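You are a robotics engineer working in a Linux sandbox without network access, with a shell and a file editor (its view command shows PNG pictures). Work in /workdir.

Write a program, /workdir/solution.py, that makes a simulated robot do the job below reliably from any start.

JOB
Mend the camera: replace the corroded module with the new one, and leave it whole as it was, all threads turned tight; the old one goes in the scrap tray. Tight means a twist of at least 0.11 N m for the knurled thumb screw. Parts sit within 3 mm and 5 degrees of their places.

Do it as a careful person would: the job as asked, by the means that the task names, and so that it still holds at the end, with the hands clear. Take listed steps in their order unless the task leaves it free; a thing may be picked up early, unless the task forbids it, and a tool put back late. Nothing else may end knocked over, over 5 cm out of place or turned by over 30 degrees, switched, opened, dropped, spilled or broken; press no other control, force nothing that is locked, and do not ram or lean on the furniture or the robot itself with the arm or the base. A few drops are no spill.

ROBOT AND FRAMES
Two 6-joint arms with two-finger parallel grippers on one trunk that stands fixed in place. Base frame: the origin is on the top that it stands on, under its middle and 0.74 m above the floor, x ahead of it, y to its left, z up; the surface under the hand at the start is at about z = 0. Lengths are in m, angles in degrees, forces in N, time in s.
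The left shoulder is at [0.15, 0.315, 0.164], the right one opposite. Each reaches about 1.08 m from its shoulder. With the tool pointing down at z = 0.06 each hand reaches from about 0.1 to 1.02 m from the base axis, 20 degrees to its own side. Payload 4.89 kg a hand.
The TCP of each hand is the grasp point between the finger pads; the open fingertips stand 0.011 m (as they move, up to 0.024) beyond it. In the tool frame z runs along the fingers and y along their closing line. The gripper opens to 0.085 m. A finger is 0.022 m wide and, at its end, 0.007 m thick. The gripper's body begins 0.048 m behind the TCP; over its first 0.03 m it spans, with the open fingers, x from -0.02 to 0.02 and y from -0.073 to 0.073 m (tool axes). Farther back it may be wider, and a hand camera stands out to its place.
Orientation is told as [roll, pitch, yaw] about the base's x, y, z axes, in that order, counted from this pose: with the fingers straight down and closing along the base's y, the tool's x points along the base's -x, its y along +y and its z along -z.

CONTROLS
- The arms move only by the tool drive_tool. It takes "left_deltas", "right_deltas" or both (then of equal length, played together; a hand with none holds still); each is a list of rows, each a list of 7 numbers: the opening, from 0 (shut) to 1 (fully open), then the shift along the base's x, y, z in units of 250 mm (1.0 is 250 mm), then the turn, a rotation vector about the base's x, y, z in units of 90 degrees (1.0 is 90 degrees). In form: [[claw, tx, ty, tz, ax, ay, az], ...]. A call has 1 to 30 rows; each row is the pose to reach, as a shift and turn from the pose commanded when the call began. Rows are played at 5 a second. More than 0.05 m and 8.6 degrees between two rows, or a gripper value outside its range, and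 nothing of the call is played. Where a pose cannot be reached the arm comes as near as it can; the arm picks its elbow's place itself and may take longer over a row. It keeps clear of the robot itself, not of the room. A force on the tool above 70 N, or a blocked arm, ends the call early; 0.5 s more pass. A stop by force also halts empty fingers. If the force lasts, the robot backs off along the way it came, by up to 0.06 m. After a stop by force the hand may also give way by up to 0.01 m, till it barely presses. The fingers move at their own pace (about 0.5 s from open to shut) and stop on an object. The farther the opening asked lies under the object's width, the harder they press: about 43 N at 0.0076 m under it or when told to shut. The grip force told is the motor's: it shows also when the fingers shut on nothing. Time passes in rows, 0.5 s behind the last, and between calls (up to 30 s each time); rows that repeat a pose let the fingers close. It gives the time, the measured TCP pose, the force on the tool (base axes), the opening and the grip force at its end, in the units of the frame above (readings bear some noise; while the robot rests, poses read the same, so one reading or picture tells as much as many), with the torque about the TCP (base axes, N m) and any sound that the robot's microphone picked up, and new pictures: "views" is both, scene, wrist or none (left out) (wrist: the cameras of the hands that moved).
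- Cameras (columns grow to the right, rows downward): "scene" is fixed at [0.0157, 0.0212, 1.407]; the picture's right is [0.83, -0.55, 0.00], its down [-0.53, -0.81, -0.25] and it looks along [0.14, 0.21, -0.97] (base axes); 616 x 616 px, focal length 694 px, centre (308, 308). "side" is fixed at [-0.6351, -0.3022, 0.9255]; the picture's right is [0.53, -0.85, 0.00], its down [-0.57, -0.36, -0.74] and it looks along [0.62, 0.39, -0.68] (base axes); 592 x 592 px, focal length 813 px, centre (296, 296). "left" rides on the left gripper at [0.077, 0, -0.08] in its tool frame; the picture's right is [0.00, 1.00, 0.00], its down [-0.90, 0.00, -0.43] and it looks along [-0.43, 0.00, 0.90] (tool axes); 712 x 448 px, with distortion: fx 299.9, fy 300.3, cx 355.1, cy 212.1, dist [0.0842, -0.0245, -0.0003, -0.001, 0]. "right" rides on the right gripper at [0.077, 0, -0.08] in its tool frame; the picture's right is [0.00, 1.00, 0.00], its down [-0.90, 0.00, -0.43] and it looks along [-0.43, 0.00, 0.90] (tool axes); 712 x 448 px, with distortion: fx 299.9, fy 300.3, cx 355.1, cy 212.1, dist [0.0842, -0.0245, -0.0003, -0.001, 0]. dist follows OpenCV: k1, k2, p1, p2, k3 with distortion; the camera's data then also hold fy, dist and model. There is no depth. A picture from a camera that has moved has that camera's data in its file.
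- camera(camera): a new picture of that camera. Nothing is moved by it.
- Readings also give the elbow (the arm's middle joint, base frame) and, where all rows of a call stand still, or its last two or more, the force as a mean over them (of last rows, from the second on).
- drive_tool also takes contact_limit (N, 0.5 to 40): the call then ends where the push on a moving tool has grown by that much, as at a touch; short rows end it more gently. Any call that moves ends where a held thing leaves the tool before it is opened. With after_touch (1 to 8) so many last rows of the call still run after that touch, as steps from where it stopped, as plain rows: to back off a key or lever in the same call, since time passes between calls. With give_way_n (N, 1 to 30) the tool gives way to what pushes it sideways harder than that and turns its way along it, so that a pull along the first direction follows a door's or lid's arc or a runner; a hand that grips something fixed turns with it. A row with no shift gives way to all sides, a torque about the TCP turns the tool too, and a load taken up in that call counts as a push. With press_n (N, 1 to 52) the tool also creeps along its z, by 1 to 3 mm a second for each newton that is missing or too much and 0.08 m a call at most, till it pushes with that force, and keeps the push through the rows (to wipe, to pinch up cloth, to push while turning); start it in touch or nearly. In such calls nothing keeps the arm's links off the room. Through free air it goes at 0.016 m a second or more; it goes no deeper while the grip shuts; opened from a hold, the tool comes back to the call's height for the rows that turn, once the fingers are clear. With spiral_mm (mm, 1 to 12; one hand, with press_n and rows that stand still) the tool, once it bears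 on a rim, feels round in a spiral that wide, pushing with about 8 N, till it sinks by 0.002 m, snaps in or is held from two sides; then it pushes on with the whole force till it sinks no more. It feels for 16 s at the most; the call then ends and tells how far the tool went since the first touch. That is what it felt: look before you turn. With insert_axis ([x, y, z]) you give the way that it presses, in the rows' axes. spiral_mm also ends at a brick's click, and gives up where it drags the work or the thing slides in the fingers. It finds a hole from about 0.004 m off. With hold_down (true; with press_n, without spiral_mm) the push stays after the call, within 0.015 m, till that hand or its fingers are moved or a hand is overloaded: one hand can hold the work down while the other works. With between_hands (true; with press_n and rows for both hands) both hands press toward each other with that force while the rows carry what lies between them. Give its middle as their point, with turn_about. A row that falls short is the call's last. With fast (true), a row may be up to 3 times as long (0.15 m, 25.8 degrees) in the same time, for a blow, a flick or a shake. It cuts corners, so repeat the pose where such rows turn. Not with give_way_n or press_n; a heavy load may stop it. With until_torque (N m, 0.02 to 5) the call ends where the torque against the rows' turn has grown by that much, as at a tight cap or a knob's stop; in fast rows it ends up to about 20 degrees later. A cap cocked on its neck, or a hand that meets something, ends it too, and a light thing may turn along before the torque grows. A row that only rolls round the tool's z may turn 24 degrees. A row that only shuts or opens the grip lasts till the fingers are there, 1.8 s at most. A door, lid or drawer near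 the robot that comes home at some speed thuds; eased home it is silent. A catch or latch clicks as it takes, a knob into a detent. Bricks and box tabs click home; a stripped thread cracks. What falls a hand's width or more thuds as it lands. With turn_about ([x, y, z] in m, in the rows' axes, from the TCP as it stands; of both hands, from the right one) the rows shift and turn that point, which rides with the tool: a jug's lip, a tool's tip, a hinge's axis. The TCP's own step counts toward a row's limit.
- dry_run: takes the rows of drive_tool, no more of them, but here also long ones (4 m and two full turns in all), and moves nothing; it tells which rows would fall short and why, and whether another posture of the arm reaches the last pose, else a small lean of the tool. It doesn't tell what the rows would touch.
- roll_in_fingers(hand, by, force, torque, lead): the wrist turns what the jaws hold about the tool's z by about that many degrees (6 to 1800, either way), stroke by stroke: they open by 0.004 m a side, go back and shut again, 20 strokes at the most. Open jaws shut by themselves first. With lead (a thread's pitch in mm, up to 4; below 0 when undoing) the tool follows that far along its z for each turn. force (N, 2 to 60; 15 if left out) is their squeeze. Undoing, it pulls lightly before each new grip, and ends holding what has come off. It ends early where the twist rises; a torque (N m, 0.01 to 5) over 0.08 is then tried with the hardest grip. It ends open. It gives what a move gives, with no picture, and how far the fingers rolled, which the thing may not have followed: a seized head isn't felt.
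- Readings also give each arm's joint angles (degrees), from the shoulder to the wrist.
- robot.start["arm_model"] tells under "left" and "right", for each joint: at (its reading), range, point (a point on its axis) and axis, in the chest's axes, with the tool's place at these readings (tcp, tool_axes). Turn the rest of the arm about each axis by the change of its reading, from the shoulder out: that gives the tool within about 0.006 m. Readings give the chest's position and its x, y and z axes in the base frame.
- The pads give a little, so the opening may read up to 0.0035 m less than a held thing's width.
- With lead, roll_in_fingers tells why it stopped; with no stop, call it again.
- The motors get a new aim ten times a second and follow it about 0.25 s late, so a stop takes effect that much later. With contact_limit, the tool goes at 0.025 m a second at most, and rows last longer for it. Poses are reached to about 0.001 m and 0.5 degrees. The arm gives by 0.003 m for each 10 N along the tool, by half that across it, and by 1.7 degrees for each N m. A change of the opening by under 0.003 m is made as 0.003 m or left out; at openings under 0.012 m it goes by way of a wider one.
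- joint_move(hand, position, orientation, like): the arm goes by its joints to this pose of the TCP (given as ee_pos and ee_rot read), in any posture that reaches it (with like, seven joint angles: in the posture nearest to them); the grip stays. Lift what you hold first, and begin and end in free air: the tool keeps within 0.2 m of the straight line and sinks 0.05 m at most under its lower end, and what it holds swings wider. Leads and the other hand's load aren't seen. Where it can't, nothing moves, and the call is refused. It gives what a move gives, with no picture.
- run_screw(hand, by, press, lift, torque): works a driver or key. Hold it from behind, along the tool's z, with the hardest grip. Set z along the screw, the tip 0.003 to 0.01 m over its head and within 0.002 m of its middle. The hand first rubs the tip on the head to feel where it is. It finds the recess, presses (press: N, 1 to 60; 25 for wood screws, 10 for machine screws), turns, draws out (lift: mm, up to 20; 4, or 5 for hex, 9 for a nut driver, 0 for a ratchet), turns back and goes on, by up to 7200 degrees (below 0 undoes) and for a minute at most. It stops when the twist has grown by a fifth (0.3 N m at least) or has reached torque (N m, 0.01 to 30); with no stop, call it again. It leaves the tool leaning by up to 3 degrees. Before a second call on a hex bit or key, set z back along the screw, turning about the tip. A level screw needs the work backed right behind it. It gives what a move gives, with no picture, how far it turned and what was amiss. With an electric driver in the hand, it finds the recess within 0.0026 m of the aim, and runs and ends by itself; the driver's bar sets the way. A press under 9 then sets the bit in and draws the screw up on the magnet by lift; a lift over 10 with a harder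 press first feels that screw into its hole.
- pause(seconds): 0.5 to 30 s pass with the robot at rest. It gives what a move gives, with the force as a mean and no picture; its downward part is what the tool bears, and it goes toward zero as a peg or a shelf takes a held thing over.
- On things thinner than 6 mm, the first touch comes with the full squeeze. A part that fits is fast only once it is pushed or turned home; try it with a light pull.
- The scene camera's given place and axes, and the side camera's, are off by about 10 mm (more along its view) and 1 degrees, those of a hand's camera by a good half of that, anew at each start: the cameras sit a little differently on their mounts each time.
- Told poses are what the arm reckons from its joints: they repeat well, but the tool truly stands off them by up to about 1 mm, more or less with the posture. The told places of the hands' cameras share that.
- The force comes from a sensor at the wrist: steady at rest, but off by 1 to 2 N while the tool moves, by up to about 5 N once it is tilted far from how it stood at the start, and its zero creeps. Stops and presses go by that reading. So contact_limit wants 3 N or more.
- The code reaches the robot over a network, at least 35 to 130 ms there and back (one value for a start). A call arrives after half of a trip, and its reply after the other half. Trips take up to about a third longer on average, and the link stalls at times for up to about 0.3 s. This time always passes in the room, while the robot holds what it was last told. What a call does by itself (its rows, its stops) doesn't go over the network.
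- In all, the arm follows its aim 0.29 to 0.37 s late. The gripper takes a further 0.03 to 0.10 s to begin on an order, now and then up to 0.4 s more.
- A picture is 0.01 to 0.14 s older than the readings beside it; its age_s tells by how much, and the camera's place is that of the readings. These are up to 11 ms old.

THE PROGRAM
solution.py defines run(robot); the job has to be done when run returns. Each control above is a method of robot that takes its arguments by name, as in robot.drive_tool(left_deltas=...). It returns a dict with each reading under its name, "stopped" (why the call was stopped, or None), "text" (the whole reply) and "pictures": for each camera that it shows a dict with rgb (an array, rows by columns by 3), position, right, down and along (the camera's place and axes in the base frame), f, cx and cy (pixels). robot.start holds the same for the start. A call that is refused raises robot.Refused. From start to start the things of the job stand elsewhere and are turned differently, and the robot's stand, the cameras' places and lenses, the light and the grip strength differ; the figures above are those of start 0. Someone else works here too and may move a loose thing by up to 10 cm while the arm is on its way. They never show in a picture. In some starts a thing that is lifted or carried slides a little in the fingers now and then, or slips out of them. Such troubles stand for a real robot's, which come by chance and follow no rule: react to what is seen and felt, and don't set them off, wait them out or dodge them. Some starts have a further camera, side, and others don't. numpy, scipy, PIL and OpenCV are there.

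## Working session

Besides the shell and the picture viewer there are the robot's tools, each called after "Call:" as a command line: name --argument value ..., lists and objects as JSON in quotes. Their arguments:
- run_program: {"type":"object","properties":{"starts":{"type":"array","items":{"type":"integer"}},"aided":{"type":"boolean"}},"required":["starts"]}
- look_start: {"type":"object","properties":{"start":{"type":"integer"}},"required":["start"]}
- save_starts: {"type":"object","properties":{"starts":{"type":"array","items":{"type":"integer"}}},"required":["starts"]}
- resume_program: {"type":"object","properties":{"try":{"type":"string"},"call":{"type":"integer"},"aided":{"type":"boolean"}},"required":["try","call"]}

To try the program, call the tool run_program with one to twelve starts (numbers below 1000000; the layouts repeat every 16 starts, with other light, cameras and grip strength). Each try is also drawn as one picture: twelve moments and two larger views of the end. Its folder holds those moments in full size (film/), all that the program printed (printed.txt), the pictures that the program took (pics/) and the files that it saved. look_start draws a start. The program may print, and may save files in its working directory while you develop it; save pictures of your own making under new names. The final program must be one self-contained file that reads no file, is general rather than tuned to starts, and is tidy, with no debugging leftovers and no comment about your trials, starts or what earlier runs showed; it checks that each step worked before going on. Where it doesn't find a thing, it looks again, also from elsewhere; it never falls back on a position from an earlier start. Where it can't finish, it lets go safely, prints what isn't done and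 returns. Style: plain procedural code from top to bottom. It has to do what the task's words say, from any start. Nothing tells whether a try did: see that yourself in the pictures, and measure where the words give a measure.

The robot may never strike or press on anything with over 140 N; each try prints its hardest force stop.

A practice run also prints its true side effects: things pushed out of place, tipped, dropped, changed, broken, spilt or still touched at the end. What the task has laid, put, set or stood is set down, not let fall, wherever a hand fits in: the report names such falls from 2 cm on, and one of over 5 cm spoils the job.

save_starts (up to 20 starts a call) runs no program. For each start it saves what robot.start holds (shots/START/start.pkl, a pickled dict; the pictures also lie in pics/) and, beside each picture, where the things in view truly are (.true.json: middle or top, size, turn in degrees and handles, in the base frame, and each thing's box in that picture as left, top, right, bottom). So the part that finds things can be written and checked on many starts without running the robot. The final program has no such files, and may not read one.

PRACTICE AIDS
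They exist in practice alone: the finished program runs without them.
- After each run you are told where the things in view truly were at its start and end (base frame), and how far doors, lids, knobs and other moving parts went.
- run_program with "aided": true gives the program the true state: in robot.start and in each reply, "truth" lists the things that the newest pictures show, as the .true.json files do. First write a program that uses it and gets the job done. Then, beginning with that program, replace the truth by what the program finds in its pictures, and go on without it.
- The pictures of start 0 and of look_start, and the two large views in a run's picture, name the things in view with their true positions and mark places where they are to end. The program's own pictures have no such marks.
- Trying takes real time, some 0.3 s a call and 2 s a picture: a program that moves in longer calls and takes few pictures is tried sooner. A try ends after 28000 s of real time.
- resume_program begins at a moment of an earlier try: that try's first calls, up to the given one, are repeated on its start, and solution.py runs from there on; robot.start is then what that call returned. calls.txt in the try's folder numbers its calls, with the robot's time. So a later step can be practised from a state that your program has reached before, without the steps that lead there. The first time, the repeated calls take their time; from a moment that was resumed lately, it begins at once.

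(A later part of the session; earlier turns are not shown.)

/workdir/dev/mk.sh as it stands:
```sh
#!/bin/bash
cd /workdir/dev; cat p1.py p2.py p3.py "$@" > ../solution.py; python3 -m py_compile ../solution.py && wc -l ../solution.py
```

```bash
cd /workdir && cat dev/p3.py | tail -n +421; cat dev/harness.py
```

```text
            idle.append(twist())
        readings = [0, 0]
        while screw.at > 5 and min(readings[-2:]) < TIGHT:
            roll(screw, screw.at - (5 if readings[-1] < TIGHT - 0.04 else 2), FIRM)
            readings.append(twist() - np.mean(idle))
        if min(readings[-2:]) >= TIGHT:
            print('Thumb screw tightened to %.2f N m.' % readings[-1])
            S.undone[x] = 0
            return leave_screw()
    raise Trouble('a thumb screw does not get tight')


# ---------------------------------------------------------------- the parts

ROUND_GRIPS = {'cover': (0.058, 0.011), 'shroud': (0.050, 0.011), 'ring': (0.038, 0.002)}
CARRY, HOVER = 0.082, 0.06


def grips(name):
    """Ways to hold a part: its lean from the part's axis, the tool in the part's frame, the width, a cost."""
    found = []

    def add(frame, lean, width, cost):
        for side in (0, 180):
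            tool = backed(frame @ pose(yaw=side) @ FINGERS_DOWN, fingertips(width))
            found.append(SimpleNamespace(lean=lean, tool=tool, width=width, cost=cost))

    if name in ROUND_GRIPS:
        width, height = ROUND_GRIPS[name]
        for yaw in range(0, 180, 15):
            add(pose((0, 0, height), yaw), 0, width, 0)
        return found
    for yaw in range(0, 360, 90):
        for lean in (0, 35, 40, 45, 50, 55, 65, 75, 90, 105, 120, 135):
            across = np.interp(lean, (0, 30, 45, 60, 90, 135), (0, -3, -5, -7, -9, -5)) / 1000
            along = np.interp(lean, (0, 30, 45, 60, 90, 135), (-8, -4.5, -2.5, -1, -5, -6)) / 1000
            add(pose(yaw=yaw) @ pose((across, 0, along), pitch=lean), lean, 0.030, abs(lean - 45) / 100 * (lean > 0))
    for yaw in range(0, 360, 15):
        for lean in (30, 45, 60, 75, 90):
            sine = np.sin(np.radians(lean))
            add(pose(yaw=yaw) @ pose((-0.004 * sine, 0, 0.0045 + 0.011 * sine), pitch=lean), 180, 0.013, 0.7)
        add(pose(yaw=yaw) @ pose((-0.005, 0, 0), pitch=90) @ pose(yaw=90), 180, 0.042, 1.5)
    return found


def open_for(width):
    return width + (0.016 if width > 0.045 else 0.011)


def raised(name, T):
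    """The part at T, lifted to where it is carried."""
    return nudged(T, max(CARRY - corners_of(name, T)[:, 2].min(), 0.01) * UP)


def usable(name, T):
    """The grips by which a part at T can be taken from above."""
    return [grip for grip in grips(name) if (T @ grip.tool)[2, 2] < -0.4
            and abs((T @ grip.tool)[2, 1]) < (0.25 if grip.width == 0.030 else 0.95)]


def way_options(name, start, goals, to_seat):
    """Options for taking a part from start to one of the goals (cost, pose)."""
    options = []
    for grip in usable(name, start):
        if to_seat and grip.lean > 55:
            continue
        wide, load = open_for(grip.width), carried(name, inv(grip.tool))
        taking = [(start @ grip.tool, wide, ()), (backed(start @ grip.tool, HOVER), wide, ()),
                  (raised(name, start) @ grip.tool, grip.width, load)]
        for cost, goal in goals:
            leaving = [(goal @ grip.tool, grip.width + 0.008, ()), (raised(name, goal) @ grip.tool, grip.width, load),
                       (backed(goal @ grip.tool, HOVER), grip.width + 0.008, ())]
            options.append((cost + grip.cost, taking + leaving, (grip, goal)))
    return options


def seat_goals(name):
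    turns = [0] if name == 'cover' else range(0, 360, SYMMETRY[name])
    return [(0.5 * (turn > 0) * (name in ROUND), seat(name) @ pose(yaw=turn)) for turn in turns]


def tray_goals(start):
    """The old module set on the tray's floor the way it stands or lies now."""
    middle = S.things['tray'][:3, 3] + 0.004 * UP
    return [(0, T) for T in resting('old module', start, middle, range(0, 360, 30))]


def resting(name, T, place, turns):
    """Poses of the part as it is at T, but level, standing on this place and turned by these angles."""
    axis = np.argmax(np.abs(T[2, :3]))
    tilt = np.cross(T[:3, axis] * np.sign(T[2, axis]), UP)
    level = nudged(T, -T[:3, 3], np.degrees(np.arcsin(norm(tilt))) * tilt / max(norm(tilt), 1e-9))
    level[2, 3] -= corners_of(name, level)[:, 2].min()
    return [pose(place, turn) @ level for turn in turns]


def free_places(name, T, turns):
    """Goals (cost, pose) on bare table for a part that is now at T."""
    for_module = name in RESTS
    bare = cv2.distanceTransform((S.map > 0).reshape(MAP_SIDE, -1).astype(np.uint8), cv2.DIST_L2, 5) * MAP_CELL
    cells = np.arange(MAP_SIDE ** 2).reshape(MAP_SIDE, -1)[::4, ::4].ravel()
    points = map_points()[cells[bare.ravel()[cells] > 0.03]]
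    room = surroundings(S.hand, (name, 'table', 'unseen'))
    shunned = [(apply(S.things['board'], (x, 0, 0)), 0.11) for x in (-0.12, 0.12)]
    shunned += [(S.things[key][:3, 3], reach) for key, reach in (('new module', 0.2), ('tray', 0.15))
                if key in S.things and key != name and not seated(key)]
    shunned += [(S.base[hand] * (1, 1, 0), 0.26) for hand in SIDES] + [(place, 0.1) for place in S.bad_places]
    costs = 8 * norm(points - T[:3, 3], axis=1)
    for centre, reach in shunned:
        costs += 40 * np.maximum(reach - norm(points - centre, axis=1), 0)
    goals = []
    for shape in resting(name, T, STILL, turns):
        outline = corners_of(name, shape)[::4] * (1, 1, 0)
        all_points = (points[:, None] + outline).reshape(-1, 3)
        index = np.clip(np.round((all_points - S.map_centre)[:, :2] / MAP_CELL).astype(int) + MAP_SIDE // 2, 0, MAP_SIDE - 1)
        spare = bare[index[:, 0], index[:, 1]].reshape(len(points), -1).min(1)
        total = costs + (60 * np.maximum(0.06 - spare, 0) if for_module else 40 * np.maximum(0.03 - spare, 0))
        taken = []
        for k in np.argsort(total):
            balls = np.c_[points[k] + outline + 0.01 * UP, np.zeros(len(outline))]
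            if spare[k] > 0.012 and all(norm(points[k] - place) > 0.05 for place in taken) \
                    and distances(room, np.vstack([balls, [*points[k], 0]])).min() > 0.018:
                taken.append(points[k])
                goals.append((total[k], nudged(shape, points[k])))
                if len(taken) == 6:
                    break
    return sorted(goals, key=lambda goal: goal[0])


def plan(name, where):
    """The hand, the grip and the goal for bringing a part to the 'seat', the 'tray' or the 'table'.

    Where the part can't go to its seat directly, the goal is a place from which it can.
    """
    start = S.things[name]
    skip = (name, 'old module', 'new module') if name == 'ring' else (name,)
    if where == 'seat':
        goals = seat_goals(name)
        hand, found = choose(way_options(name, start, goals, True), skip, S.hands[:1])
        if found:
            return (hand, *found, where)
        stages = [(cost, T) for cost, T in free_places(name, start, range(0, 360, 30))[:48]
                  if choose(way_options(name, T, goals, True), skip, S.hands[:1], 1)[1]][:12]
        hand, found = choose(way_options(name, start, stages, False), skip)
        where = 'table'
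    else:
        goals = tray_goals(start) if where == 'tray' else free_places(name, start, (0, 45, -45, 90, -90))
        hand, found = choose(way_options(name, start, goals, False), skip)
    if not found:
        raise Trouble('there is no room to move the %s' % name)
    return (hand, *found, where)


def pick(name, grip):
    """Take a part from the pose above it, and lift it."""
    start = S.things[name]
    tool, plugged = start @ grip.tool, name in RESTS and seated(name)
    straight(backed(tool, 0.022))
    settle(backed(tool, 0.022))
    if not shift_by(0.022 * tool[:3, 2], 0.003, contact_limit=6) and not close(measured(S.hand), tool, 0.003, 3):
        lose(name)
        raise Trouble('the fingers came down on something at the %s' % name)
    set_fingers(max(grip.width - 0.009, 0))
    if abs(opening() - grip.width) > 0.003:
        lose(name)
        raise Trouble('the fingers missed the %s' % name)
    in_tool = inv(measured(S.hand)) @ start
    in_tool[1, 3] = inv(grip.tool)[1, 3]
    if name in RESTS:
        in_tool[:3, :3] = grip.tool[:3, :3].T
    S.held = SimpleNamespace(name=name, width=opening(), in_tool=in_tool)
    lose(name)
    if not shift_by((0.026 if plugged else 0.014) * UP, 0.002, **({} if plugged else {'contact_limit': 15})) \
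            or force()[2] < -12:
        straight(tool, 0.004)
        S.held, S.things[name] = None, start
        raise Trouble('the %s is stuck' % name)
    if not straight(raised(name, start) @ grip.tool):
        raise Trouble('the hand was held up while lifting the %s' % name)


def check_hold():
    """See whether the held part has slid in the fingers."""
    held, tool = S.held, measured(S.hand)
    like, T = fitted(held.name, backdrop(photo()), tool @ held.in_tool, 0.003, FREE)
    return like, T


def height_over(goal):
    return (measured(S.hand) @ S.held.in_tool)[2, 3] - goal[2, 3]


def release():
    held, S.held = S.held, None
    S.things[held.name] = measured(S.hand) @ held.in_tool
    set_fingers(held.width + 0.008)
    straight(backed(S.aim[S.hand], HOVER))
    set_fingers(OPEN if held.width > 0.035 else 0.045)


def set_down(goal):
    """Lower the held part onto the table or into the tray, and let go."""
    straight(nudged(goal, 0.016 * UP) @ inv(S.held.in_tool), 0.006, contact_limit=6)
    if not S.reply['stopped']:
        feel_down(0.022)
    if height_over(goal) > 0.012:
        S.bad_places.append(goal[:3, 3])
        raise Trouble('something is in the way under the %s' % S.held.name)
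    release()


def put_in_seat(goal):
    """Lower the held part into its seat, feeling for the way in if it catches, and let go."""
    name = S.held.name
    lead = {'cover': 0.011, 'shroud': 0.011, 'ring': 0.022}.get(name, 0.011)
    above = nudged(goal, lead * UP) @ inv(S.held.in_tool)
    settle(raised(name, goal) @ inv(S.held.in_tool))
    if shift_by((lead - height_over(goal)) * UP, 0.004, contact_limit=5):
        settle(above)
        feel_down(lead + 0.003)
    for _ in range(3):
        if height_over(goal) < 0.002:
            break
        play([(S.width[S.hand], STILL, STILL)] * 3, press_n=48 if name in RESTS else 8, spiral_mm=4, insert_axis=[0, 0, -1])
        straight(nudged(measured(S.hand), 0.012 * UP * (name in RESTS)), 0.002, contact_limit=40)
    if height_over(goal) > 0.003:
        raise Trouble('the %s does not go into its seat' % name)
    release()


def recover():
    """After a mishap: lay down what the hand holds, and lift the hand clear."""
    if S.held:
        name = S.held.name
        shift_by((raised(name, S.things['board']) - measured(S.hand) @ S.held.in_tool)[2, 3] * UP)
        T = measured(S.hand) @ S.held.in_tool
        load = carried(name, S.held.in_tool)
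        rest = S.last_seen[name]
        options = [(cost, [(goal @ inv(S.held.in_tool), S.held.width + 0.008, ()),
                           (raised(name, goal) @ inv(S.held.in_tool), S.held.width, load)], goal)
                   for cost, goal in free_places(name, nudged(rest, T[:3, 3] - rest[:3, 3]), range(0, 360, 30))]
        goal = choose(options, hands=[S.hand])[1]
        if goal is None:
            raise Trouble('there is no place to lay down the %s' % name)
        go(raised(name, goal) @ inv(S.held.in_tool))
        set_down(goal)
    else:
        set_fingers(min(max(opening() + 0.008, S.width[S.hand]), OPEN))
        shift_by(max(0.125 - S.aim[S.hand][2, 3], 0) * UP)


def bring(name, where):
    """Bring a part to its 'seat', into the 'tray' or onto the 'table'."""
    for _ in range(6):
        if where == 'tray':
            look_again('tray')
        if not seated(name):
            look_again(name)
        hand, grip, goal, target = plan(name, where)
        if hand not in S.mount:
            take_over(hand)
            continue
        take_over(hand)
        start = S.things[name]
        go(backed(start @ grip.tool, HOVER), open_for(grip.width))
        if not seated(name):
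            if not sight(name, photo()):
                lose(name)
            if name not in S.things or not close(start, S.things[name], 0.005, 6):
                continue
        pick(name, grip)
        go(raised(name, goal) @ inv(S.held.in_tool))
        check_hold()
        if target == 'seat':
            put_in_seat(goal)
        else:
            set_down(goal)
        if name in ROUND_GRIPS:
            S.yaws[name] = yaw_of(goal)
        fitted(name, backdrop(photo(), (name,)), S.things[name], 0.002, FREE)
        if target == 'seat':
            S.things[name] = goal
        if target == where:
            return
    raise Trouble('the %s could not be taken' % name)


# ---------------------------------------------------------------- the job

def begin(robot):
    S.robot, S.reply, S.random = robot, robot.start, np.random.default_rng(0)
    chest = np.array(S.reply['chest axes']).T
    S.base = {hand: S.reply['chest position'] + chest @ S.reply['arm_model'][hand]['point'][0] for hand in SIDES}
    S.aim = {hand: measured(hand) for hand in SIDES}
    S.width = {hand: OPEN for hand in SIDES}
    S.things, S.last_seen, S.yaws, S.mount, S.parked = {'stand': np.eye(4)}, {}, {}, {}, {}
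    S.hand, S.held, S.bad_places = 'left', None, []
    S.undone = {x: 0 for x in SCREWS}
    S.first_views = [view_of(picture, camera) for camera, picture in S.reply['pictures'].items()]


def attempt(action, *arguments):
    """Do a step, with a few more tries after a mishap."""
    for tries_left in (3, 2, 1, 0):
        try:
            return action(*arguments)
        except Trouble as trouble:
            print('Mishap:', trouble)
            recover()
            if not tries_left:
                raise


def job():
    steps = [('find the camera', find_bench)]
    steps += [('find the %s' % name, look_again, name) for name in ('new module', 'tray')]
    steps += [('undo a thumb screw', undo_screw, x) for x in SCREWS]
    steps += [('take off the %s' % name, bring, name, 'table') for name in ('cover', 'shroud', 'ring')]
    steps += [('scrap the old module', bring, 'old module', 'tray')]
    steps += [('fit the %s' % name, bring, name, 'seat') for name in ('new module', 'ring', 'shroud', 'cover')]
    steps += [('tighten a thumb screw', tighten_screw, x) for x in SCREWS[::-1]]
    return steps


def run(robot):
    begin(robot)
    steps = job()
    while steps:
        try:
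            attempt(*steps[0][1:])
        except (Trouble, robot.Refused) as trouble:
            print('Stopped: %s. Not done: %s.' % (trouble, '; '.join(step[0] for step in steps)))
            return
        print('Done:', steps.pop(0)[0])
    print('The camera is mended.')


# ======== practice harness (never part of the final file)
import pickle as _pk, time as _tm, traceback as _tb
_H = SimpleNamespace(n=0, truth={}, calls=0)
def _fmt(T):
    return '%s z(%s) y%.1f' % (np.round(T[:3, 3] * 1000, 1), np.round(T[:3, 2], 3), yaw_of(T))
class _Proxy:
    def __init__(s, r): s.r = r; s.start = r.start; s.Refused = r.Refused
    def camera(s, camera):
        r = s.r.camera(camera=camera); _H.n += 1; _H.calls += 1
        _H.truth = {}
        for t in r.get('truth') or []: _H.truth.setdefault(t['name'], t)
        st = {k: v for k, v in vars(S).items() if k not in ('robot', 'first_views', 'reply', 'held')}
        st['held'] = dict(vars(S.held)) if S.held else None
        st['reply'] = {k: v for k, v in S.reply.items() if k not in ('pictures', 'truth')}
        who = [f.name for f in _tb.extract_stack()][-6:-2]
        _pk.dump(dict(pic=r['pictures'][camera], cam=camera, S=st, truth=r.get('truth'), who=who), open('v%03d.pkl' % _H.n, 'wb'))
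        print('  c%d pic v%03d' % (_H.calls, _H.n), camera, who[-2:])
        return r
    def drive_tool(s, **k):
        r = s.r.drive_tool(**k); h = S.hand; _H.calls += 1
        std = ('t:', 'left_', 'right_', 'chest', 'left joints', 'right joints', 'stops so far')
        ex = [l[:170] for l in r['text'].split('\n') if not l.startswith(std)]
        who = [f.name for f in _tb.extract_stack() if f.name not in ('play', 'follow', 'drive_tool', 'wrap')][-3:]
        print('   c%d %.0f %s' % (_H.calls, r['t'], h[0]), '>'.join(who), len(k[h + '_deltas']), r[h + '_ee_pos'], r[h + '_ee_rot'], 'F', r[h + '_force'], 'Tz', r[h + '_torque'][2], 'w', r[h + '_gripper_width'], ' | '.join(ex))
        return r
_NAMES = {'cover': ('dome cover', 0.0275), 'shroud': ('lens shroud', 0.018), 'ring': ('infrared lamp ring', 0.005), 'old module': ('corroded module', 0), 'new module': ('new module', 0), 'tray': ('scrap', 0.004), 'leaflet': ('leaflet', 0.133)}
def _err(name, T):
    t = _H.truth.get(_NAMES[name][0])
    if not t: return 'no truth'
    return 'err %s truth %s yaw %s tilt %s' % (np.round((apply(T, (0, 0, _NAMES[name][1])) - t.get('centre', t.get('top'))) * 1000, 1), t.get('centre'), t['yaw'], t.get('tilt'))
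def _watch(name, after):
    f = globals()[name]
    def wrap(*a, **k):
        t = _tm.process_time(); r = f(*a, **k); after(r, a, _tm.process_time() - t); return r
    globals()[name] = wrap
_watch('fitted', lambda r, a, t: print('  FIT', a[0], 'like %.2f' % r[0], _fmt(r[1]), 'moved', np.round(difference(a[2], r[1])[0] * 1000, 1), np.round(difference(a[2], r[1])[1], 1), _err(a[0], r[1])))
_watch('refine', lambda r, a, t: len(a) > 4 and print('  CAL', len(a[0]), 'share %.2f' % r[1], _fmt(r[0]), [np.round(x * k, 2) for x, k in zip(difference(np.eye(4), S.mount.get(S.hand, np.eye(4))), (1000, 1))], _err('cover', r[0] @ pose((0, 0, .034))), '%.1fs' % t))
_watch('survey_table', lambda r, a, t: print('  TABLE', '%.1fs' % t, *['\n     %s %s %s' % (n, _fmt(S.things[n]), _err(n, S.things[n])) for n in ('leaflet', 'tray', 'new module') if n in S.things]))
_watch('plan', lambda r, a, t: print('  PLAN', a, r[0], 'lean', r[1].lean, 'w', r[1].width, r[3], 'board xy', np.round((inv(S.things['board']) @ r[2])[:3, 3] * 1000), '%.1fs' % t))
_watch('route', lambda r, a, t: t > 1 and print('  ROUTE', len(r), '%.1fs' % t))
_watch('swing_round', lambda r, a, t: print('  SWING', r[0], len(r[1])))
_run = run
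def run(robot):
    _run(_Proxy(robot))
```

```bash
cd /workdir && dev/mk.sh harness.py
```

```text
1410 ../solution.py
```

Call:
run_program --starts '[1,5]' --aided true

```text
start 1: the program ran to its end; ended at 135 s after 57 calls; force stops 0; side effects: none; picture: runs/013_start1/film.png
truly, at the start (base frame, m): infrared lamp ring middle [0.225, -0.27, 0.053], turned -45.0 degrees; lens shroud middle [0.225, -0.27, 0.046], turned -45.0 degrees; dome cover middle [0.225, -0.27, 0.062], turned -45.0 degrees; new module middle [0.35, -0.369, 0.015], turned 146.0 degrees; knurled thumb screw middle [0.181, -0.226, 0.043], turned -45.0 degrees; knurled thumb screw middle [0.269, -0.314, 0.043], turned -45.0 degrees; corroded module middle [0.225, -0.27, 0.045], turned -45.0 degrees; scrap top [0.53, -0.409, 0.004], turned -83.0 degrees; leaflet middle [0.457, -0.058, 0.133], turned -44.0 degrees
truly, at the end (base frame, m): infrared lamp ring middle [0.225, -0.27, 0.053], turned -45.0 degrees; lens shroud middle [0.225, -0.27, 0.046], turned -45.0 degrees; dome cover middle [0.225, -0.27, 0.062], turned -45.0 degrees; new module middle [0.35, -0.369, 0.015], turned 146.0 degrees; knurled thumb screw middle [0.181, -0.226, 0.043], turned -21.0 degrees; knurled thumb screw middle [0.269, -0.314, 0.043], turned -45.0 degrees; corroded module middle [0.225, -0.27, 0.045], turned -45.0 degrees; scrap top [0.53, -0.409, 0.004], turned -83.0 degrees; leaflet middle [0.457, -0.058, 0.133], turned -44.0 degrees; scrap tray middle [0.53, -0.409, 0.013], turned -83.0 degrees
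2259, 0.125] [0.2, -0.2, 8.4] F [-0.5, 0.7, -0.4] Tz -0.01 w 0.0255 
  SWING right 25
  SWING right 25
   c44 109 r undo_screw>reach_screw>go 7 [0.1792, -0.2261, 0.1248] [0.0, 0.2, -23.7] F [0.1, 0.6, 0.0] Tz -0.03 w 0.0255 
   c45 110 r undo_screw>reach_screw>straight 3 [0.1792, -0.2259, 0.0953] [0.0, 0.2, -23.7] F [-0.1, 0.3, 0.7] Tz -0.01 w 0.0255 
   c46 113 r undo_screw>reach_screw>straight 8 [0.1791, -0.2261, 0.0698] [0.0, 0.2, -23.7] F [0.0, 0.1, 0.7] Tz 0.02 w 0.0255 
   c47 115 r attempt>undo_screw>roll 7 [0.1791, -0.2261, 0.0697] [-0.1, 0.2, -120.0] F [-0.1, 0.4, 0.3] Tz 0.0 w 0.0255 
   c48 118 r attempt>undo_screw>roll 15 [0.1811, -0.2261, 0.0703] [-0.1, -0.1, 11.1] F [6.1, -1.3, 0.3] Tz -0.02 w 0.0169 right hand out of reach, approached as far as the arm can: row 9 (row 9: the arm would meet the robot's body; short by 0.0 m and 24.0 degrees)
Mishap: a thumb screw does not turn
   c49 120 r attempt>recover>set_fingers 3 [0.1811, -0.2261, 0.0703] [-0.1, -0.1, 11.1] F [-0.3, 0.5, 0.4] Tz 0.0 w 0.0252 
   c50 121 r recover>shift_by>straight 4 [0.1789, -0.2262, 0.1251] [0.2, 0.3, 11.1] F [-0.1, 0.6, -0.2] Tz -0.02 w 0.0252 
  SWING right 25
  SWING right 25
   c51 123 r undo_screw>reach_screw>go 7 [0.1778, -0.2264, 0.125] [0.1, 0.3, -23.8] F [0.0, 0.3, -0.2] Tz 0.01 w 0.0281 
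   c52 125 r undo_screw>reach_screw>straight 3 [0.1779, -0.2264, 0.0948] [0.1, 0.3, -23.8] F [-0.1, 0.3, 0.5] Tz 0.0 w 0.0281 
   c53 127 r undo_screw>reach_screw>straight 8 [0.1781, -0.2262, 0.07] [0.1, 0.3, -23.8] F [-0.1, 0.4, 0.5] Tz -0.01 w 0.0281 
   c54 129 r attempt>undo_screw>roll 7 [0.1781, -0.2263, 0.0699] [0.1, 0.3, -119.8] F [-0.1, 0.4, 0.7] Tz 0.0 w 0.0281 
   c55 132 r attempt>undo_screw>roll 15 [0.182, -0.2263, 0.0705] [0.0, -0.5, 7.5] F [14.0, -1.3, 0.1] Tz -0.01 w 0.0164 right hand out of reach, approached as far as the arm can: row 8 (row 8: the arm would meet the robot's body; short by 0.0 m and 5.0 degrees)
Mishap: a thumb screw does not turn
   c56 134 r attempt>recover>set_fingers 3 [0.1821, -0.2263, 0.0705] [0.0, -0.5, 7.6] F [-0.3, 0.1, 0.2] Tz 0.0 w 0.0239 
   c57 135 r recover>shift_by>straight 4 [0.1778, -0.2264, 0.125] [0.0, 0.5, 8.0] F [0.0, 0.3, -0.4] Tz -0.04 w 0.0244 
Stopped: a thumb screw does not turn. Not done: undo a thumb screw; undo a thumb screw; take off the cover; take off the shroud; take off the ring; scrap the old module; fit the new module; fit the ring; fit the shroud; fit the cover; tighten a thumb screw; tighten a thumb screw.

start 5: the program ran to its end; ended at 135 s after 61 calls; force stops 0; side effects: none; picture: runs/013_start5/film.png
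truly, at the start (base frame, m): infrared lamp ring middle [0.26, -0.305, 0.053], turned -45.0 degrees; lens shroud middle [0.26, -0.305, 0.046], turned -45.0 degrees; dome cover middle [0.26, -0.305, 0.062], turned -45.0 degrees; new module middle [0.151, -0.5, 0.015], turned -62.0 degrees; knurled thumb screw middle [0.216, -0.262, 0.043], turned -45.0 degrees; knurled thumb screw middle [0.304, -0.349, 0.043], turned -45.0 degrees; corroded module middle [0.26, -0.305, 0.045], turned -45.0 degrees; scrap top [0.506, -0.405, 0.004], turned -111.0 degrees; leaflet middle [0.468, -0.042, 0.133], turned -44.0 degrees; scrap tray middle [0.506, -0.405, 0.013], turned -111.0 degrees
truly, at the end (base frame, m): infrared lamp ring middle [0.26, -0.305, 0.053], turned -45.0 degrees; lens shroud middle [0.26, -0.305, 0.046], turned -45.0 degrees; dome cover middle [0.26, -0.305, 0.062], turned -45.0 degrees; new module middle [0.151, -0.5, 0.015], turned -62.0 degrees; knurled thumb screw middle [0.216, -0.262, 0.043], turned 17.0 degrees; knurled thumb screw middle [0.304, -0.349, 0.043], turned -45.0 degrees; corroded module middle [0.26, -0.305, 0.045], turned -45.0 degrees; scrap top [0.506, -0.405, 0.004], turned -111.0 degrees; leaflet middle [0.468, -0.042, 0.133], turned -44.0 degrees; scrap tray middle [0.506, -0.405, 0.013], turned -111.0 degrees
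.1, -13.5] F [0.4, 0.2, -0.7] Tz -0.01 w 0.024 
  SWING right 25
  SWING right 25
   c48 110 r undo_screw>reach_screw>go 5 [0.2205, -0.2623, 0.1253] [0.2, -0.4, -35.9] F [0.2, 0.2, 0.0] Tz 0.0 w 0.0272 
   c49 111 r undo_screw>reach_screw>straight 3 [0.2207, -0.2624, 0.0948] [0.2, -0.4, -35.9] F [-0.2, 0.4, 0.6] Tz 0.02 w 0.0272 
   c50 114 r undo_screw>reach_screw>straight 8 [0.2207, -0.2625, 0.0702] [0.2, -0.4, -35.9] F [-0.2, -0.1, 0.2] Tz 0.02 w 0.0272 
   c51 116 r attempt>undo_screw>roll 7 [0.2208, -0.2625, 0.0698] [0.1, -0.4, -131.9] F [-0.1, 0.4, -0.2] Tz 0.01 w 0.0272 
   c52 118 r attempt>undo_screw>roll 15 [0.2151, -0.2609, 0.0695] [-0.1, 0.6, -12.6] F [-19.9, 1.7, 2.6] Tz -0.02 w 0.0164 right hand out of reach, approached as far as the arm can: row 8 (row 8: the arm would meet the robot's body; short by 0.0 m and 14.0 degrees)
Mishap: a thumb screw does not turn
   c53 120 r attempt>recover>set_fingers 3 [0.215, -0.2609, 0.0694] [-0.1, 0.6, -12.6] F [0.2, 0.1, -0.2] Tz 0.0 w 0.0252 
   c54 122 r recover>shift_by>straight 4 [0.2204, -0.262, 0.1254] [0.4, -0.5, -12.6] F [-0.4, -0.2, -0.4] Tz 0.0 w 0.0252 
  SWING right 25
  SWING right 25
   c55 123 r undo_screw>reach_screw>go 5 [0.2225, -0.2628, 0.1255] [0.4, -1.3, -36.1] F [0.0, -0.1, 0.0] Tz -0.01 w 0.0281 
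   c56 125 r undo_screw>reach_screw>straight 3 [0.2227, -0.2629, 0.0957] [0.3, -1.2, -36.1] F [0.2, 0.2, 0.0] Tz 0.01 w 0.0281 
   c57 127 r undo_screw>reach_screw>straight 8 [0.2231, -0.2631, 0.071] [0.3, -1.2, -36.1] F [0.5, 0.2, 0.0] Tz -0.01 w 0.0281 
   c58 129 r attempt>undo_screw>roll 7 [0.2231, -0.2623, 0.0706] [0.3, -1.0, -132.3] F [-0.5, 3.3, -0.2] Tz 0.04 w 0.0281 
   c59 132 r attempt>undo_screw>roll 15 [0.2183, -0.2621, 0.0699] [0.2, -0.2, -12.1] F [-18.9, 4.0, 1.8] Tz -0.01 w 0.0164 right hand out of reach, approached as far as the arm can: row 8 (row 8: the arm would meet the robot's body; short by 0.0 m and 12.0 degrees)
Mishap: a thumb screw does not turn
   c60 134 r attempt>recover>set_fingers 3 [0.2184, -0.2621, 0.0699] [0.2, -0.1, -12.2] F [-0.1, 0.5, 0.0] Tz 0.0 w 0.024 
   c61 135 r recover>shift_by>straight 4 [0.2232, -0.2622, 0.1267] [0.2, -1.2, -11.7] F [0.0, 0.3, -0.3] Tz -0.01 w 0.0244 
Stopped: a thumb screw does not turn. Not done: undo a thumb screw; undo a thumb screw; take off the cover; take off the shroud; take off the ring; scrap the old module; fit the new module; fit the ring; fit the shroud; fit the cover; tighten a thumb screw; tighten a thumb screw.
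```

```bash
cd /workdir && head -70 runs/013_start1/printed.txt | cut -c1-260
```

```text
   c1 2 l find_bench>shift_by>straight 5 [0.3853, -0.0466, 0.4398] [-0.1, 0.0, 0.0] F [-0.2, 0.2, -0.4] Tz -0.01 w 0.0853 
   c2 4 r find_bench>shift_by>straight 4 [0.309, -0.7807, 0.4403] [0.0, 0.0, 0.0] F [-0.1, 0.4, -0.6] Tz -0.04 w 0.0853 
   c3 11 r survey_board>look_at>go 27 [0.1378, -0.2019, 0.3396] [-0.1, -20.0, -45.0] F [-0.3, 0.2, 0.2] Tz 0.01 w 0.0853 
  c4 pic v001 right ['survey_board', 'look_at']
   c5 16 r survey_board>look_at>go 20 [0.1093, -0.2519, 0.3398] [-19.7, -1.3, 69.7] F [-0.3, 0.8, 0.4] Tz -0.06 w 0.0853 
   c6 17 r survey_board>look_at>go 2 [0.1075, -0.2535, 0.3399] [-20.1, -0.2, 75.1] F [-0.3, 0.8, 0.8] Tz -0.03 w 0.0853 
  c7 pic v002 right ['survey_board', 'look_at']
   c8 22 r survey_board>look_at>go 19 [0.1812, -0.1795, 0.3427] [18.4, 5.5, -175.6] F [-0.7, 0.3, 0.4] Tz 0.03 w 0.0853 
   c9 24 r survey_board>look_at>go 3 [0.1904, -0.1717, 0.3397] [20.0, -0.2, -164.9] F [-0.7, 0.0, 0.6] Tz 0.03 w 0.0853 
  c10 pic v003 right ['survey_board', 'look_at']
  CAL 3 share 0.87 [ 222.4 -270.2    0. ] z([0. 0. 1.]) y-45.2 [array([3.33, 7.56, 9.97]), array([ 0.3 ,  0.26, -0.53])] err [-2.6 -0.2 -0.5] truth [0.225, -0.27, 0.062] yaw -45.0 tilt 0 0.1s
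  FIT tray like 0.85 [ 531.  -412.8    0. ] z([0. 0. 1.]) y96.8 moved [0. 0. 0.] [0. 0. 0.] err [ 1.  -3.8 -0. ] truth None yaw -83.0 tilt None
  FIT tray like 0.86 [ 530.2 -409.8    0. ] z([0. 0. 1.]) y96.9 moved [0. 0. 0.] [0. 0. 0.] err [ 0.2 -0.8 -0. ] truth None yaw -83.0 tilt None
  FIT new module like 0.56 [ 348.3 -369.3   15. ] z([-0.855  0.518  0.   ]) y148.8 moved [-2.5  1.3  0. ] [0.  0.  8.7] err [-1.7 -0.3  0. ] truth [0.35, -0.369, 0.015] yaw 146.0 tilt 90
  FIT new module like 0.63 [ 239.6 -222.6   21. ] z([0. 0. 1.]) y-1.1 moved [-4.1 -1.5  0. ] [ 0.   0.  13.3] err [-110.4  146.4    6. ] truth [0.35, -0.369, 0.015] yaw 146.0 tilt 90
  FIT new module like 0.57 [ 348.3 -369.9   15. ] z([-0.814  0.58   0.   ]) y-125.5 moved [-2.2  1.   0. ] [ -0.    0.  -21.6] err [-1.7 -0.9 -0. ] truth [0.35, -0.369, 0.015] yaw 146.0 tilt 90
  FIT new module like 0.60 [ 249.  -246.5   15. ] z([0.668 0.744 0.   ]) y48.1 moved [-1.8 -3.9  0. ] [ 0.   0.  -1.2] err [-101.   122.5    0. ] truth [0.35, -0.369, 0.015] yaw 146.0 tilt 90
  FIT new module like 0.56 [ 349.  -369.7   15. ] z([-0.857  0.516  0.   ]) y-121.1 moved [0.7 3.2 0. ] [ 0.   0.  11.8] err [-1.  -0.7  0. ] truth [0.35, -0.369, 0.015] yaw 146.0 tilt 90
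  TABLE 0.9s 
     leaflet [458.6 -57.    0. ] z([0. 0. 1.]) y-43.6 err [ 1.6  1.  -0. ] truth [0.457, -0.058, 0.133] yaw -44.0 tilt 0 
     tray [ 530.2 -409.8    0. ] z([0. 0. 1.]) y96.9 err [ 0.2 -0.8 -0. ] truth None yaw -83.0 tilt None 
     new module [ 239.6 -222.6   21. ] z([0. 0. 1.]) y-1.1 err [-110.4  146.4    6. ] truth [0.35, -0.369, 0.015] yaw 146.0 tilt 90
   c11 29 r survey_board>look_at>go 18 [0.2256, -0.186, 0.2741] [-2.1, 19.2, 77.2] F [-0.1, 0.2, 0.4] Tz 0.02 w 0.0853 
   c12 34 r survey_board>look_at>go 17 [0.2485, -0.2086, 0.2132] [-19.3, -2.3, -33.1] F [-0.3, 0.4, 0.6] Tz 0.03 w 0.0853 
   c13 38 r survey_board>look_at>go 17 [0.259, -0.2339, 0.1609] [-0.1, -20.2, -134.9] F [0.2, 0.3, 0.3] Tz 0.03 w 0.0853 
  c14 pic v004 right ['survey_board', 'look_at']
   c15 43 r survey_board>look_at>go 21 [0.2582, -0.2718, 0.1629] [-11.2, 14.6, -28.4] F [0.6, 0.8, 0.1] Tz 0.03 w 0.0853 
   c16 48 r survey_board>look_at>go 21 [0.2575, -0.2969, 0.1618] [18.0, -5.9, 80.0] F [0.1, 1.0, 0.2] Tz 0.02 w 0.0853 
   c17 51 r survey_board>look_at>go 12 [0.2591, -0.3066, 0.1613] [0.1, -19.8, 135.0] F [0.5, 0.8, 0.2] Tz 0.02 w 0.0853 
  c18 pic v005 right ['survey_board', 'look_at']
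   c19 55 r survey_board>look_at>go 16 [0.2591, -0.3069, 0.161] [20.0, -0.1, 45.0] F [0.3, 0.7, -0.2] Tz 0.01 w 0.0853 
  c20 pic v006 right ['survey_board', 'look_at']
   c21 60 r survey_board>look_at>go 18 [0.1865, -0.2336, 0.1612] [0.3, -19.9, -44.9] F [-0.2, 0.2, 0.3] Tz 0.0 w 0.0853 
  c22 pic v007 right ['survey_board', 'look_at']
  CAL 7 share 0.81 [ 223.5 -270.7    0. ] z([0. 0. 1.]) y-45.8 [array([ 3.02,  7.88, 11.03]), array([0.38, 0.12, 0.01])] err [-1.5 -0.7 -0.5] truth [0.225, -0.27, 0.062] yaw -45.0 tilt 0 0.3s
   c23 64 l find_bench>take_over>go 13 [0.2348, 0.1168, 0.4637] [-0.1, -0.2, -60.0] F [0.6, 0.1, -0.3] Tz -0.01 w 0.0853 
Done: find the camera
   c24 67 r look_again>look_at>go 10 [0.2396, -0.2228, 0.1908] [0.0, 0.1, -89.9] F [-0.7, 0.4, 0.1] Tz -0.04 w 0.0853 
  c25 pic v008 right ['look_again', 'look_at']
  FIT new module like 0.68 [ 238.4 -258.6   21. ] z([0. 0. 1.]) y-9.6 moved [ -1.2 -36.    0. ] [ 0.   0.  -8.5] err [-111.6  110.4    6. ] truth [0.35, -0.369, 0.015] yaw 146.0 tilt 90
   c26 72 r look_again>look_at>go 20 [0.2753, -0.243, 0.1854] [3.4, 12.0, 21.2] F [-0.5, 0.6, 0.0] Tz 0.0 w 0.0853 
   c27 75 r look_again>look_at>go 14 [0.2969, -0.2584, 0.1811] [19.8, 0.0, 90.3] F [0.3, 0.3, 0.1] Tz 0.02 w 0.0853 
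  c28 pic v009 right ['look_again', 'look_at']
  FIT new module like 0.84 [ 235.8 -254.5   21. ] z([0. 0. 1.]) y-21.9 moved [-2.6  4.2  0. ] [  0.    0.  -12.3] err [-114.2  114.5    6. ] truth [0.35, -0.369, 0.015] yaw 146.0 tilt 90
Done: find the new module
   c29 79 r look_again>look_at>go 11 [0.5303, -0.4096, 0.17] [0.0, 0.1, 90.1] F [-0.2, 0.9, 0.3] Tz -0.03 w 0.0853 
  c30 pic v010 right ['look_again', 'look_at']
  FIT tray like 0.95 [ 528.7 -408.7    0. ] z([0. 0. 1.]) y96.2 moved [-1.5  1.1  0. ] [ 0.   0.  -0.7] err [-1.3  0.3 -0. ] truth None yaw -83.0 tilt None
Done: find the tray
  SWING right 25
  SWING right 25
   c31 83 r undo_screw>reach_screw>go 15 [0.1806, -0.2261, 0.1242] [-0.1, 0.2, 131.9] F [0.4, 0.3, 0.6] Tz 0.0 w 0.0276 
   c32 84 r undo_screw>reach_screw>straight 3 [0.1808, -0.2263, 0.0948] [-0.1, 0.1, 131.9] F [-0.3, 0.4, 0.4] Tz -0.02 w 0.0276 
   c33 86 r undo_screw>reach_screw>straight 8 [0.1807, -0.2264, 0.0694] [-0.1, 0.1, 131.9] F [-0.1, 0.5, 0.8] Tz 0.01 w 0.0276 
   c34 88 r attempt>undo_screw>roll 13 [0.1807, -0.2265, 0.0693] [-0.2, 0.1, 30.2] F [0.0, 0.4, 0.4] Tz 0.0 w 0.0276 right hand out of reach, approached as far as the arm can: row 7 (row 7: the arm would meet the robot's body; short by 0.0 m and 13.0 degrees)
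Mishap: a thumb screw does not turn
   c35 90 r attempt>recover>set_fingers 3 [0.1807, -0.2265, 0.0693] [-0.2, 0.1, 30.3] F [-0.1, 0.4, 0.5] Tz 0.0 w 0.0356 
   c36 92 r recover>shift_by>straight 4 [0.1802, -0.2267, 0.1254] [-0.2, 0.1, 30.3] F [-0.1, 0.7, -0.2] Tz -0.02 w 0.0356 
  SWING right 25
  SWING right 25
   c37 95 r undo_screw>reach_screw>go 11 [0.1802, -0.2266, 0.1252] [0.1, -0.1, -23.8] F [-0.2, 0.5, -0.3] Tz -0.03 w 0.0276 
   c38 96 r undo_screw>reach_screw>straight 3 [0.1801, -0.2264, 0.095] [0.1, -0.1, -23.8] F [-0.2, 0.7, 0.4] Tz 0.0 w 0.0276 
   c39 98 r undo_screw>reach_screw>straight 8 [0.1802, -0.2263, 0.0698] [0.1, -0.1, -23.8] F [0.1, 0.4, 0.7] Tz 0.01 w 0.0276 
   c40 100 r attempt>undo_screw>roll 7 [0.1802, -0.2264, 0.0697] [0.0, -0.1, -119.8] F [0.1, 0.3, 0.4] Tz -0.01 w 0.0276 
   c41 103 r attempt>undo_screw>roll 15 [0.1811, -0.2264, 0.0699] [0.2, -0.3, 8.3] F [3.9, -1.2, 0.6] Tz -0.03 w 0.0169 right hand out of reach, approached as far as the arm can: row 8 (row 8: the arm would meet the robot's body; short by 0.0 m and 5.0 degrees
Mishap: a thumb screw does not turn
   c42 105 r attempt>recover>set_fingers 3 [0.1811, -0.2264, 0.0699] [0.2, -0.2, 8.4] F [-0.1, 0.3, 0.6] Tz -0.02 w 0.0255 
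   c43 107 r recover>shift_by>straight 4 [0.1801, -0.2259, 0.125] [0.2, -0.2, 8.4] F [-0.5, 0.7, -0.4] Tz -0.01 w 0.0255 
  SWING right 25
  SWING right 25
```

```bash
cd /workdir && head -70 runs/013_start5/printed.txt | cut -c1-260
```

```text
   c1 2 l find_bench>shift_by>straight 6 [0.3875, -0.0087, 0.4402] [0.0, 0.0, 0.0] F [0.1, 0.3, -0.4] Tz -0.02 w 0.0853 
   c2 4 r find_bench>shift_by>straight 6 [0.3658, -0.475, 0.44] [0.0, -0.1, 0.0] F [0.5, -0.4, -0.8] Tz -0.01 w 0.0853 
   c3 9 r survey_board>look_at>go 12 [0.1842, -0.2336, 0.3395] [0.2, -20.2, -44.8] F [0.7, -0.5, 0.1] Tz 0.01 w 0.0853 
  c4 pic v001 right ['survey_board', 'look_at']
   c5 14 r survey_board>look_at>go 22 [0.1565, -0.2839, 0.3399] [-19.6, -2.1, 67.7] F [0.5, 0.1, -0.4] Tz 0.01 w 0.0853 
   c6 16 r survey_board>look_at>go 3 [0.1538, -0.2855, 0.3387] [-19.8, -0.1, 74.9] F [-0.1, 0.1, 0.5] Tz 0.01 w 0.0853 
  c7 pic v002 right ['survey_board', 'look_at']
   c8 23 r survey_board>look_at>go 30 [0.2266, -0.2162, 0.3439] [17.5, 5.8, -178.0] F [0.5, -0.5, -0.3] Tz 0.01 w 0.0853 
   c9 24 r survey_board>look_at>go 5 [0.2366, -0.2038, 0.3392] [20.0, 0.0, -165.2] F [0.6, -0.6, 0.0] Tz 0.02 w 0.0853 
  c10 pic v003 right ['survey_board', 'look_at']
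  CAL 3 share 0.86 [ 260.1 -305.4    0. ] z([0. 0. 1.]) y-45.8 [array([-4.22, -2.73,  5.13]), array([-0.15, -0.26,  1.04])] err [ 0.1 -0.4 -0.5] truth [0.26, -0.305, 0.062] yaw -45.0 tilt 0 0.1s
  FIT tray like 0.85 [ 509.6 -409.4    0. ] z([0. 0. 1.]) y67.9 moved [0. 0. 0.] [0. 0. 0.] err [ 3.6 -4.4 -0. ] truth None yaw -111.0 tilt None
  FIT tray like 0.88 [ 507.  -409.1    0. ] z([0. 0. 1.]) y67.8 moved [0. 0. 0.] [0. 0. 0.] err [ 1.  -4.1 -0. ] truth None yaw -111.0 tilt None
  FIT new module like 0.77 [ 147.8 -497.9   15. ] z([ 0.452 -0.892  0.   ]) y-63.1 moved [2.2 1.1 0. ] [0.  0.  6.2] err [-3.2  2.1  0. ] truth [0.151, -0.5, 0.015] yaw -62.0 tilt 90
  FIT new module like 0.67 [ 287.1 -276.4   15. ] z([-0.248  0.969  0.   ]) y-165.6 moved [0.8 1.  0. ] [-0.  -0.  -0.2] err [136.1 223.6   0. ] truth [0.151, -0.5, 0.015] yaw -62.0 tilt 90
  FIT new module like 0.55 [ 289.  -285.1   15. ] z([0.696 0.718 0.   ]) y45.9 moved [-3.4 -2.9  0. ] [0.  0.  0.3] err [138.  214.9  -0. ] truth [0.151, -0.5, 0.015] yaw -62.0 tilt 90
  FIT new module like 0.61 [ 147.5 -499.3   15. ] z([ 0.465 -0.885  0.   ]) y-62.3 moved [ 0.5 -0.4  0. ] [-0.   0.   3.3] err [-3.5  0.7  0. ] truth [0.151, -0.5, 0.015] yaw -62.0 tilt 90
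  FIT new module like 0.53 [ 231.1 -338.2   21. ] z([0. 0. 1.]) y-40.2 moved [ 3.1 -0.7  0. ] [0.  0.  0.4] err [ 80.1 161.8   6. ] truth [0.151, -0.5, 0.015] yaw -62.0 tilt 90
  TABLE 0.9s 
     leaflet [474.6 -42.7   0. ] z([0. 0. 1.]) y-43.8 err [ 6.6 -0.7  0. ] truth [0.468, -0.042, 0.133] yaw -44.0 tilt 0 
     tray [ 507.  -409.1    0. ] z([0. 0. 1.]) y67.8 err [ 1.  -4.1 -0. ] truth None yaw -111.0 tilt None 
     new module [ 147.8 -497.9   15. ] z([ 0.452 -0.892  0.   ]) y-63.1 err [-3.2  2.1  0. ] truth [0.151, -0.5, 0.015] yaw -62.0 tilt 90
   c11 30 r survey_board>look_at>go 18 [0.2692, -0.2205, 0.2743] [-1.7, 19.1, 78.0] F [0.6, 0.5, 0.0] Tz 0.02 w 0.0853 
   c12 34 r survey_board>look_at>go 18 [0.2898, -0.2451, 0.2113] [-18.9, -3.5, -37.3] F [1.4, -0.2, -0.3] Tz -0.05 w 0.0853 
   c13 38 r survey_board>look_at>go 16 [0.2962, -0.2693, 0.1604] [0.3, -20.1, -135.0] F [1.4, 0.3, 0.4] Tz -0.02 w 0.0853 
  c14 pic v004 right ['survey_board', 'look_at']
   c15 44 r survey_board>look_at>go 21 [0.2948, -0.3047, 0.1597] [-10.7, 14.7, -27.2] F [0.8, 1.0, -0.6] Tz 0.05 w 0.0853 
   c16 48 r survey_board>look_at>go 21 [0.2951, -0.3309, 0.1599] [17.7, -6.8, 82.0] F [0.6, 0.7, -0.2] Tz 0.03 w 0.0853 
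   c17 52 r survey_board>look_at>go 11 [0.2967, -0.3416, 0.161] [-0.1, -20.2, 135.1] F [-0.3, 0.8, -0.2] Tz 0.0 w 0.0853 
  c18 pic v005 right ['survey_board', 'look_at']
   c19 56 r survey_board>look_at>go 17 [0.2966, -0.3416, 0.1606] [19.9, -0.1, 45.2] F [-0.3, 0.9, -0.5] Tz 0.0 w 0.0853 
  c20 pic v006 right ['survey_board', 'look_at']
   c21 60 r survey_board>look_at>go 17 [0.2242, -0.2693, 0.1606] [0.1, -20.0, -45.0] F [0.4, -0.5, -0.7] Tz 0.03 w 0.0853 
  c22 pic v007 right ['survey_board', 'look_at']
  CAL 7 share 0.82 [ 260.9 -305.7    0. ] z([0. 0. 1.]) y-45.6 [array([-3.73, -1.8 ,  5.85]), array([ 0.  , -0.29,  0.85])] err [ 0.9 -0.7 -0.5] truth [0.26, -0.305, 0.062] yaw -45.0 tilt 0 0.3s
   c23 64 l find_bench>take_over>go 12 [0.2352, 0.1169, 0.4643] [-0.2, 0.2, -60.2] F [0.4, -0.2, -0.2] Tz 0.0 w 0.0853 
Done: find the camera
   c24 70 r look_again>look_at>go 22 [0.2442, -0.4655, 0.1659] [-0.5, -16.7, -158.1] F [1.3, 1.2, -0.6] Tz 0.02 w 0.0853 
   c25 72 r look_again>look_at>go 11 [0.1984, -0.5274, 0.1741] [-0.2, -20.2, 150.2] F [0.0, 0.5, -1.0] Tz 0.0 w 0.0853 
  c26 pic v008 right ['look_again', 'look_at']
  FIT new module like 0.48 [ 145.3 -495.5   15. ] z([ 0.636 -0.772  0.   ]) y-50.5 moved [-2.5  2.4  0. ] [ 0.   0.  12.6] err [-5.7  4.5  0. ] truth [0.151, -0.5, 0.015] yaw -62.0 tilt 90
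  c27 pic v009 scene ['look_again', 'search']
  FIT new module like 0.63 [ 154.7 -504.4   15. ] z([-0.463  0.886  0.   ]) y117.6 moved [1.6 2.9 0. ] [-0.  -0.   4.7] err [ 3.7 -4.4  0. ] truth [0.151, -0.5, 0.015] yaw -62.0 tilt 90
  FIT new module like 0.41 [ 352.6 -453.    15. ] z([ 0.714 -0.701  0.   ]) y45.5 moved [-7.4  0.5  0. ] [  0.   -0.  -15.9] err [201.6  47.   -0. ] truth [0.151, -0.5, 0.015] yaw -62.0 tilt 90
  FIT new module like 0.44 [ 307.9 -358.9   15. ] z([-0.185  0.983  0.   ]) y-169.3 moved [1.5 5.3 0. ] [ 0.  -0.   0.7] err [156.9 141.1   0. ] truth [0.151, -0.5, 0.015] yaw -62.0 tilt 90
   c28 74 r search>look_at>go 3 [0.2195, -0.5392, 0.2249] [-0.2, -20.1, 150.3] F [-0.2, 0.4, -0.8] Tz -0.01 w 0.0853 
  c29 pic v010 right ['search', 'look_at']
  FIT new module like 0.60 [ 331.6 -309.9   15. ] z([ 0.985 -0.17   0.   ]) y-9.8 moved [2.2 1.7 0. ] [-0.   0.   1.6] err [180.6 190.1  -0. ] truth [0.151, -0.5, 0.015] yaw -62.0 tilt 90
   c30 78 r look_again>look_at>go 10 [0.3313, -0.3099, 0.1848] [-0.2, 0.0, -165.0] F [-0.2, -0.1, -0.1] Tz 0.0 w 0.0853 
  c31 pic v011 right ['look_again', 'look_at']
  FIT new module like 0.68 [ 318.8 -321.    15. ] z([0.994 0.111 0.   ]) y6.4 moved [-12.8 -11.1   0. ] [-0.  -0.  16.2] err [167.8 179.   -0. ] truth [0.151, -0.5, 0.015] yaw -62.0 tilt 90
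Done: find the new module
   c32 80 r look_again>look_at>go 8 [0.5072, -0.4094, 0.1692] [-0.1, -0.2, -179.8] F [-0.1, 0.7, 0.1] Tz 0.0 w 0.0853 
  c33 pic v012 right ['look_again', 'look_at']
  FIT tray like 0.95 [ 507.  -406.1    0. ] z([0. 0. 1.]) y68.5 moved [0. 3. 0.] [0.  0.  0.7] err [ 1.  -1.1 -0. ] truth None yaw -111.0 tilt None
Done: find the tray
  SWING right 25
  SWING right 25
   c34 84 r undo_screw>reach_screw>go 12 [0.2175, -0.2622, 0.1241] [0.3, -0.1, -132.2] F [0.3, 0.4, -0.2] Tz -0.01 w 0.0272 
   c35 85 r undo_screw>reach_screw>straight 3 [0.2175, -0.2621, 0.0939] [0.3, -0.1, -132.2] F [0.0, 0.2, 0.4] Tz 0.0 w 0.0272 
   c36 87 r undo_screw>reach_screw>straight 8 [0.2176, -0.262, 0.0692] [0.3, -0.1, -132.2] F [0.0, 0.1, 0.5] Tz 0.01 w 0.0272 
   c37 88 r attempt>undo_screw>roll 3 [0.2175, -0.262, 0.0692] [0.3, -0.1, -132.2] F [0.2, 0.3, 1.0] Tz 0.01 w 0.0272 
   c38 91 r attempt>undo_screw>roll 15 [0.2163, -0.2612, 0.0695] [0.0, 0.0, -14.4] F [-3.2, -0.1, 1.0] Tz -0.02 w 0.0164 right hand out of reach, approached as far as the arm can: row 8 (row 8: the arm would meet the robot's body; short by 0.0 m and 15.0 degre
Mishap: a thumb screw does not turn
   c39 93 r attempt>recover>set_fingers 3 [0.2163, -0.2612, 0.0695] [0.0, 0.0, -14.4] F [0.5, 0.0, 0.1] Tz -0.01 w 0.024 
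   c40 94 r recover>shift_by>straight 4 [0.2167, -0.2616, 0.1248] [0.0, 0.0, -14.4] F [0.1, 0.2, -0.7] Tz -0.01 w 0.024 
  SWING right 25
  SWING right 25
   c41 96 r undo_screw>reach_screw>go 5 [0.2185, -0.2618, 0.1249] [-0.1, 0.0, -36.1] F [0.0, 0.5, -0.3] Tz 0.0 w 0.0272 
   c42 98 r undo_screw>reach_screw>straight 3 [0.2189, -0.262, 0.0944] [-0.1, 0.0, -36.1] F [-0.2, 0.1, 0.2] Tz -0.01 w 0.0272 
```

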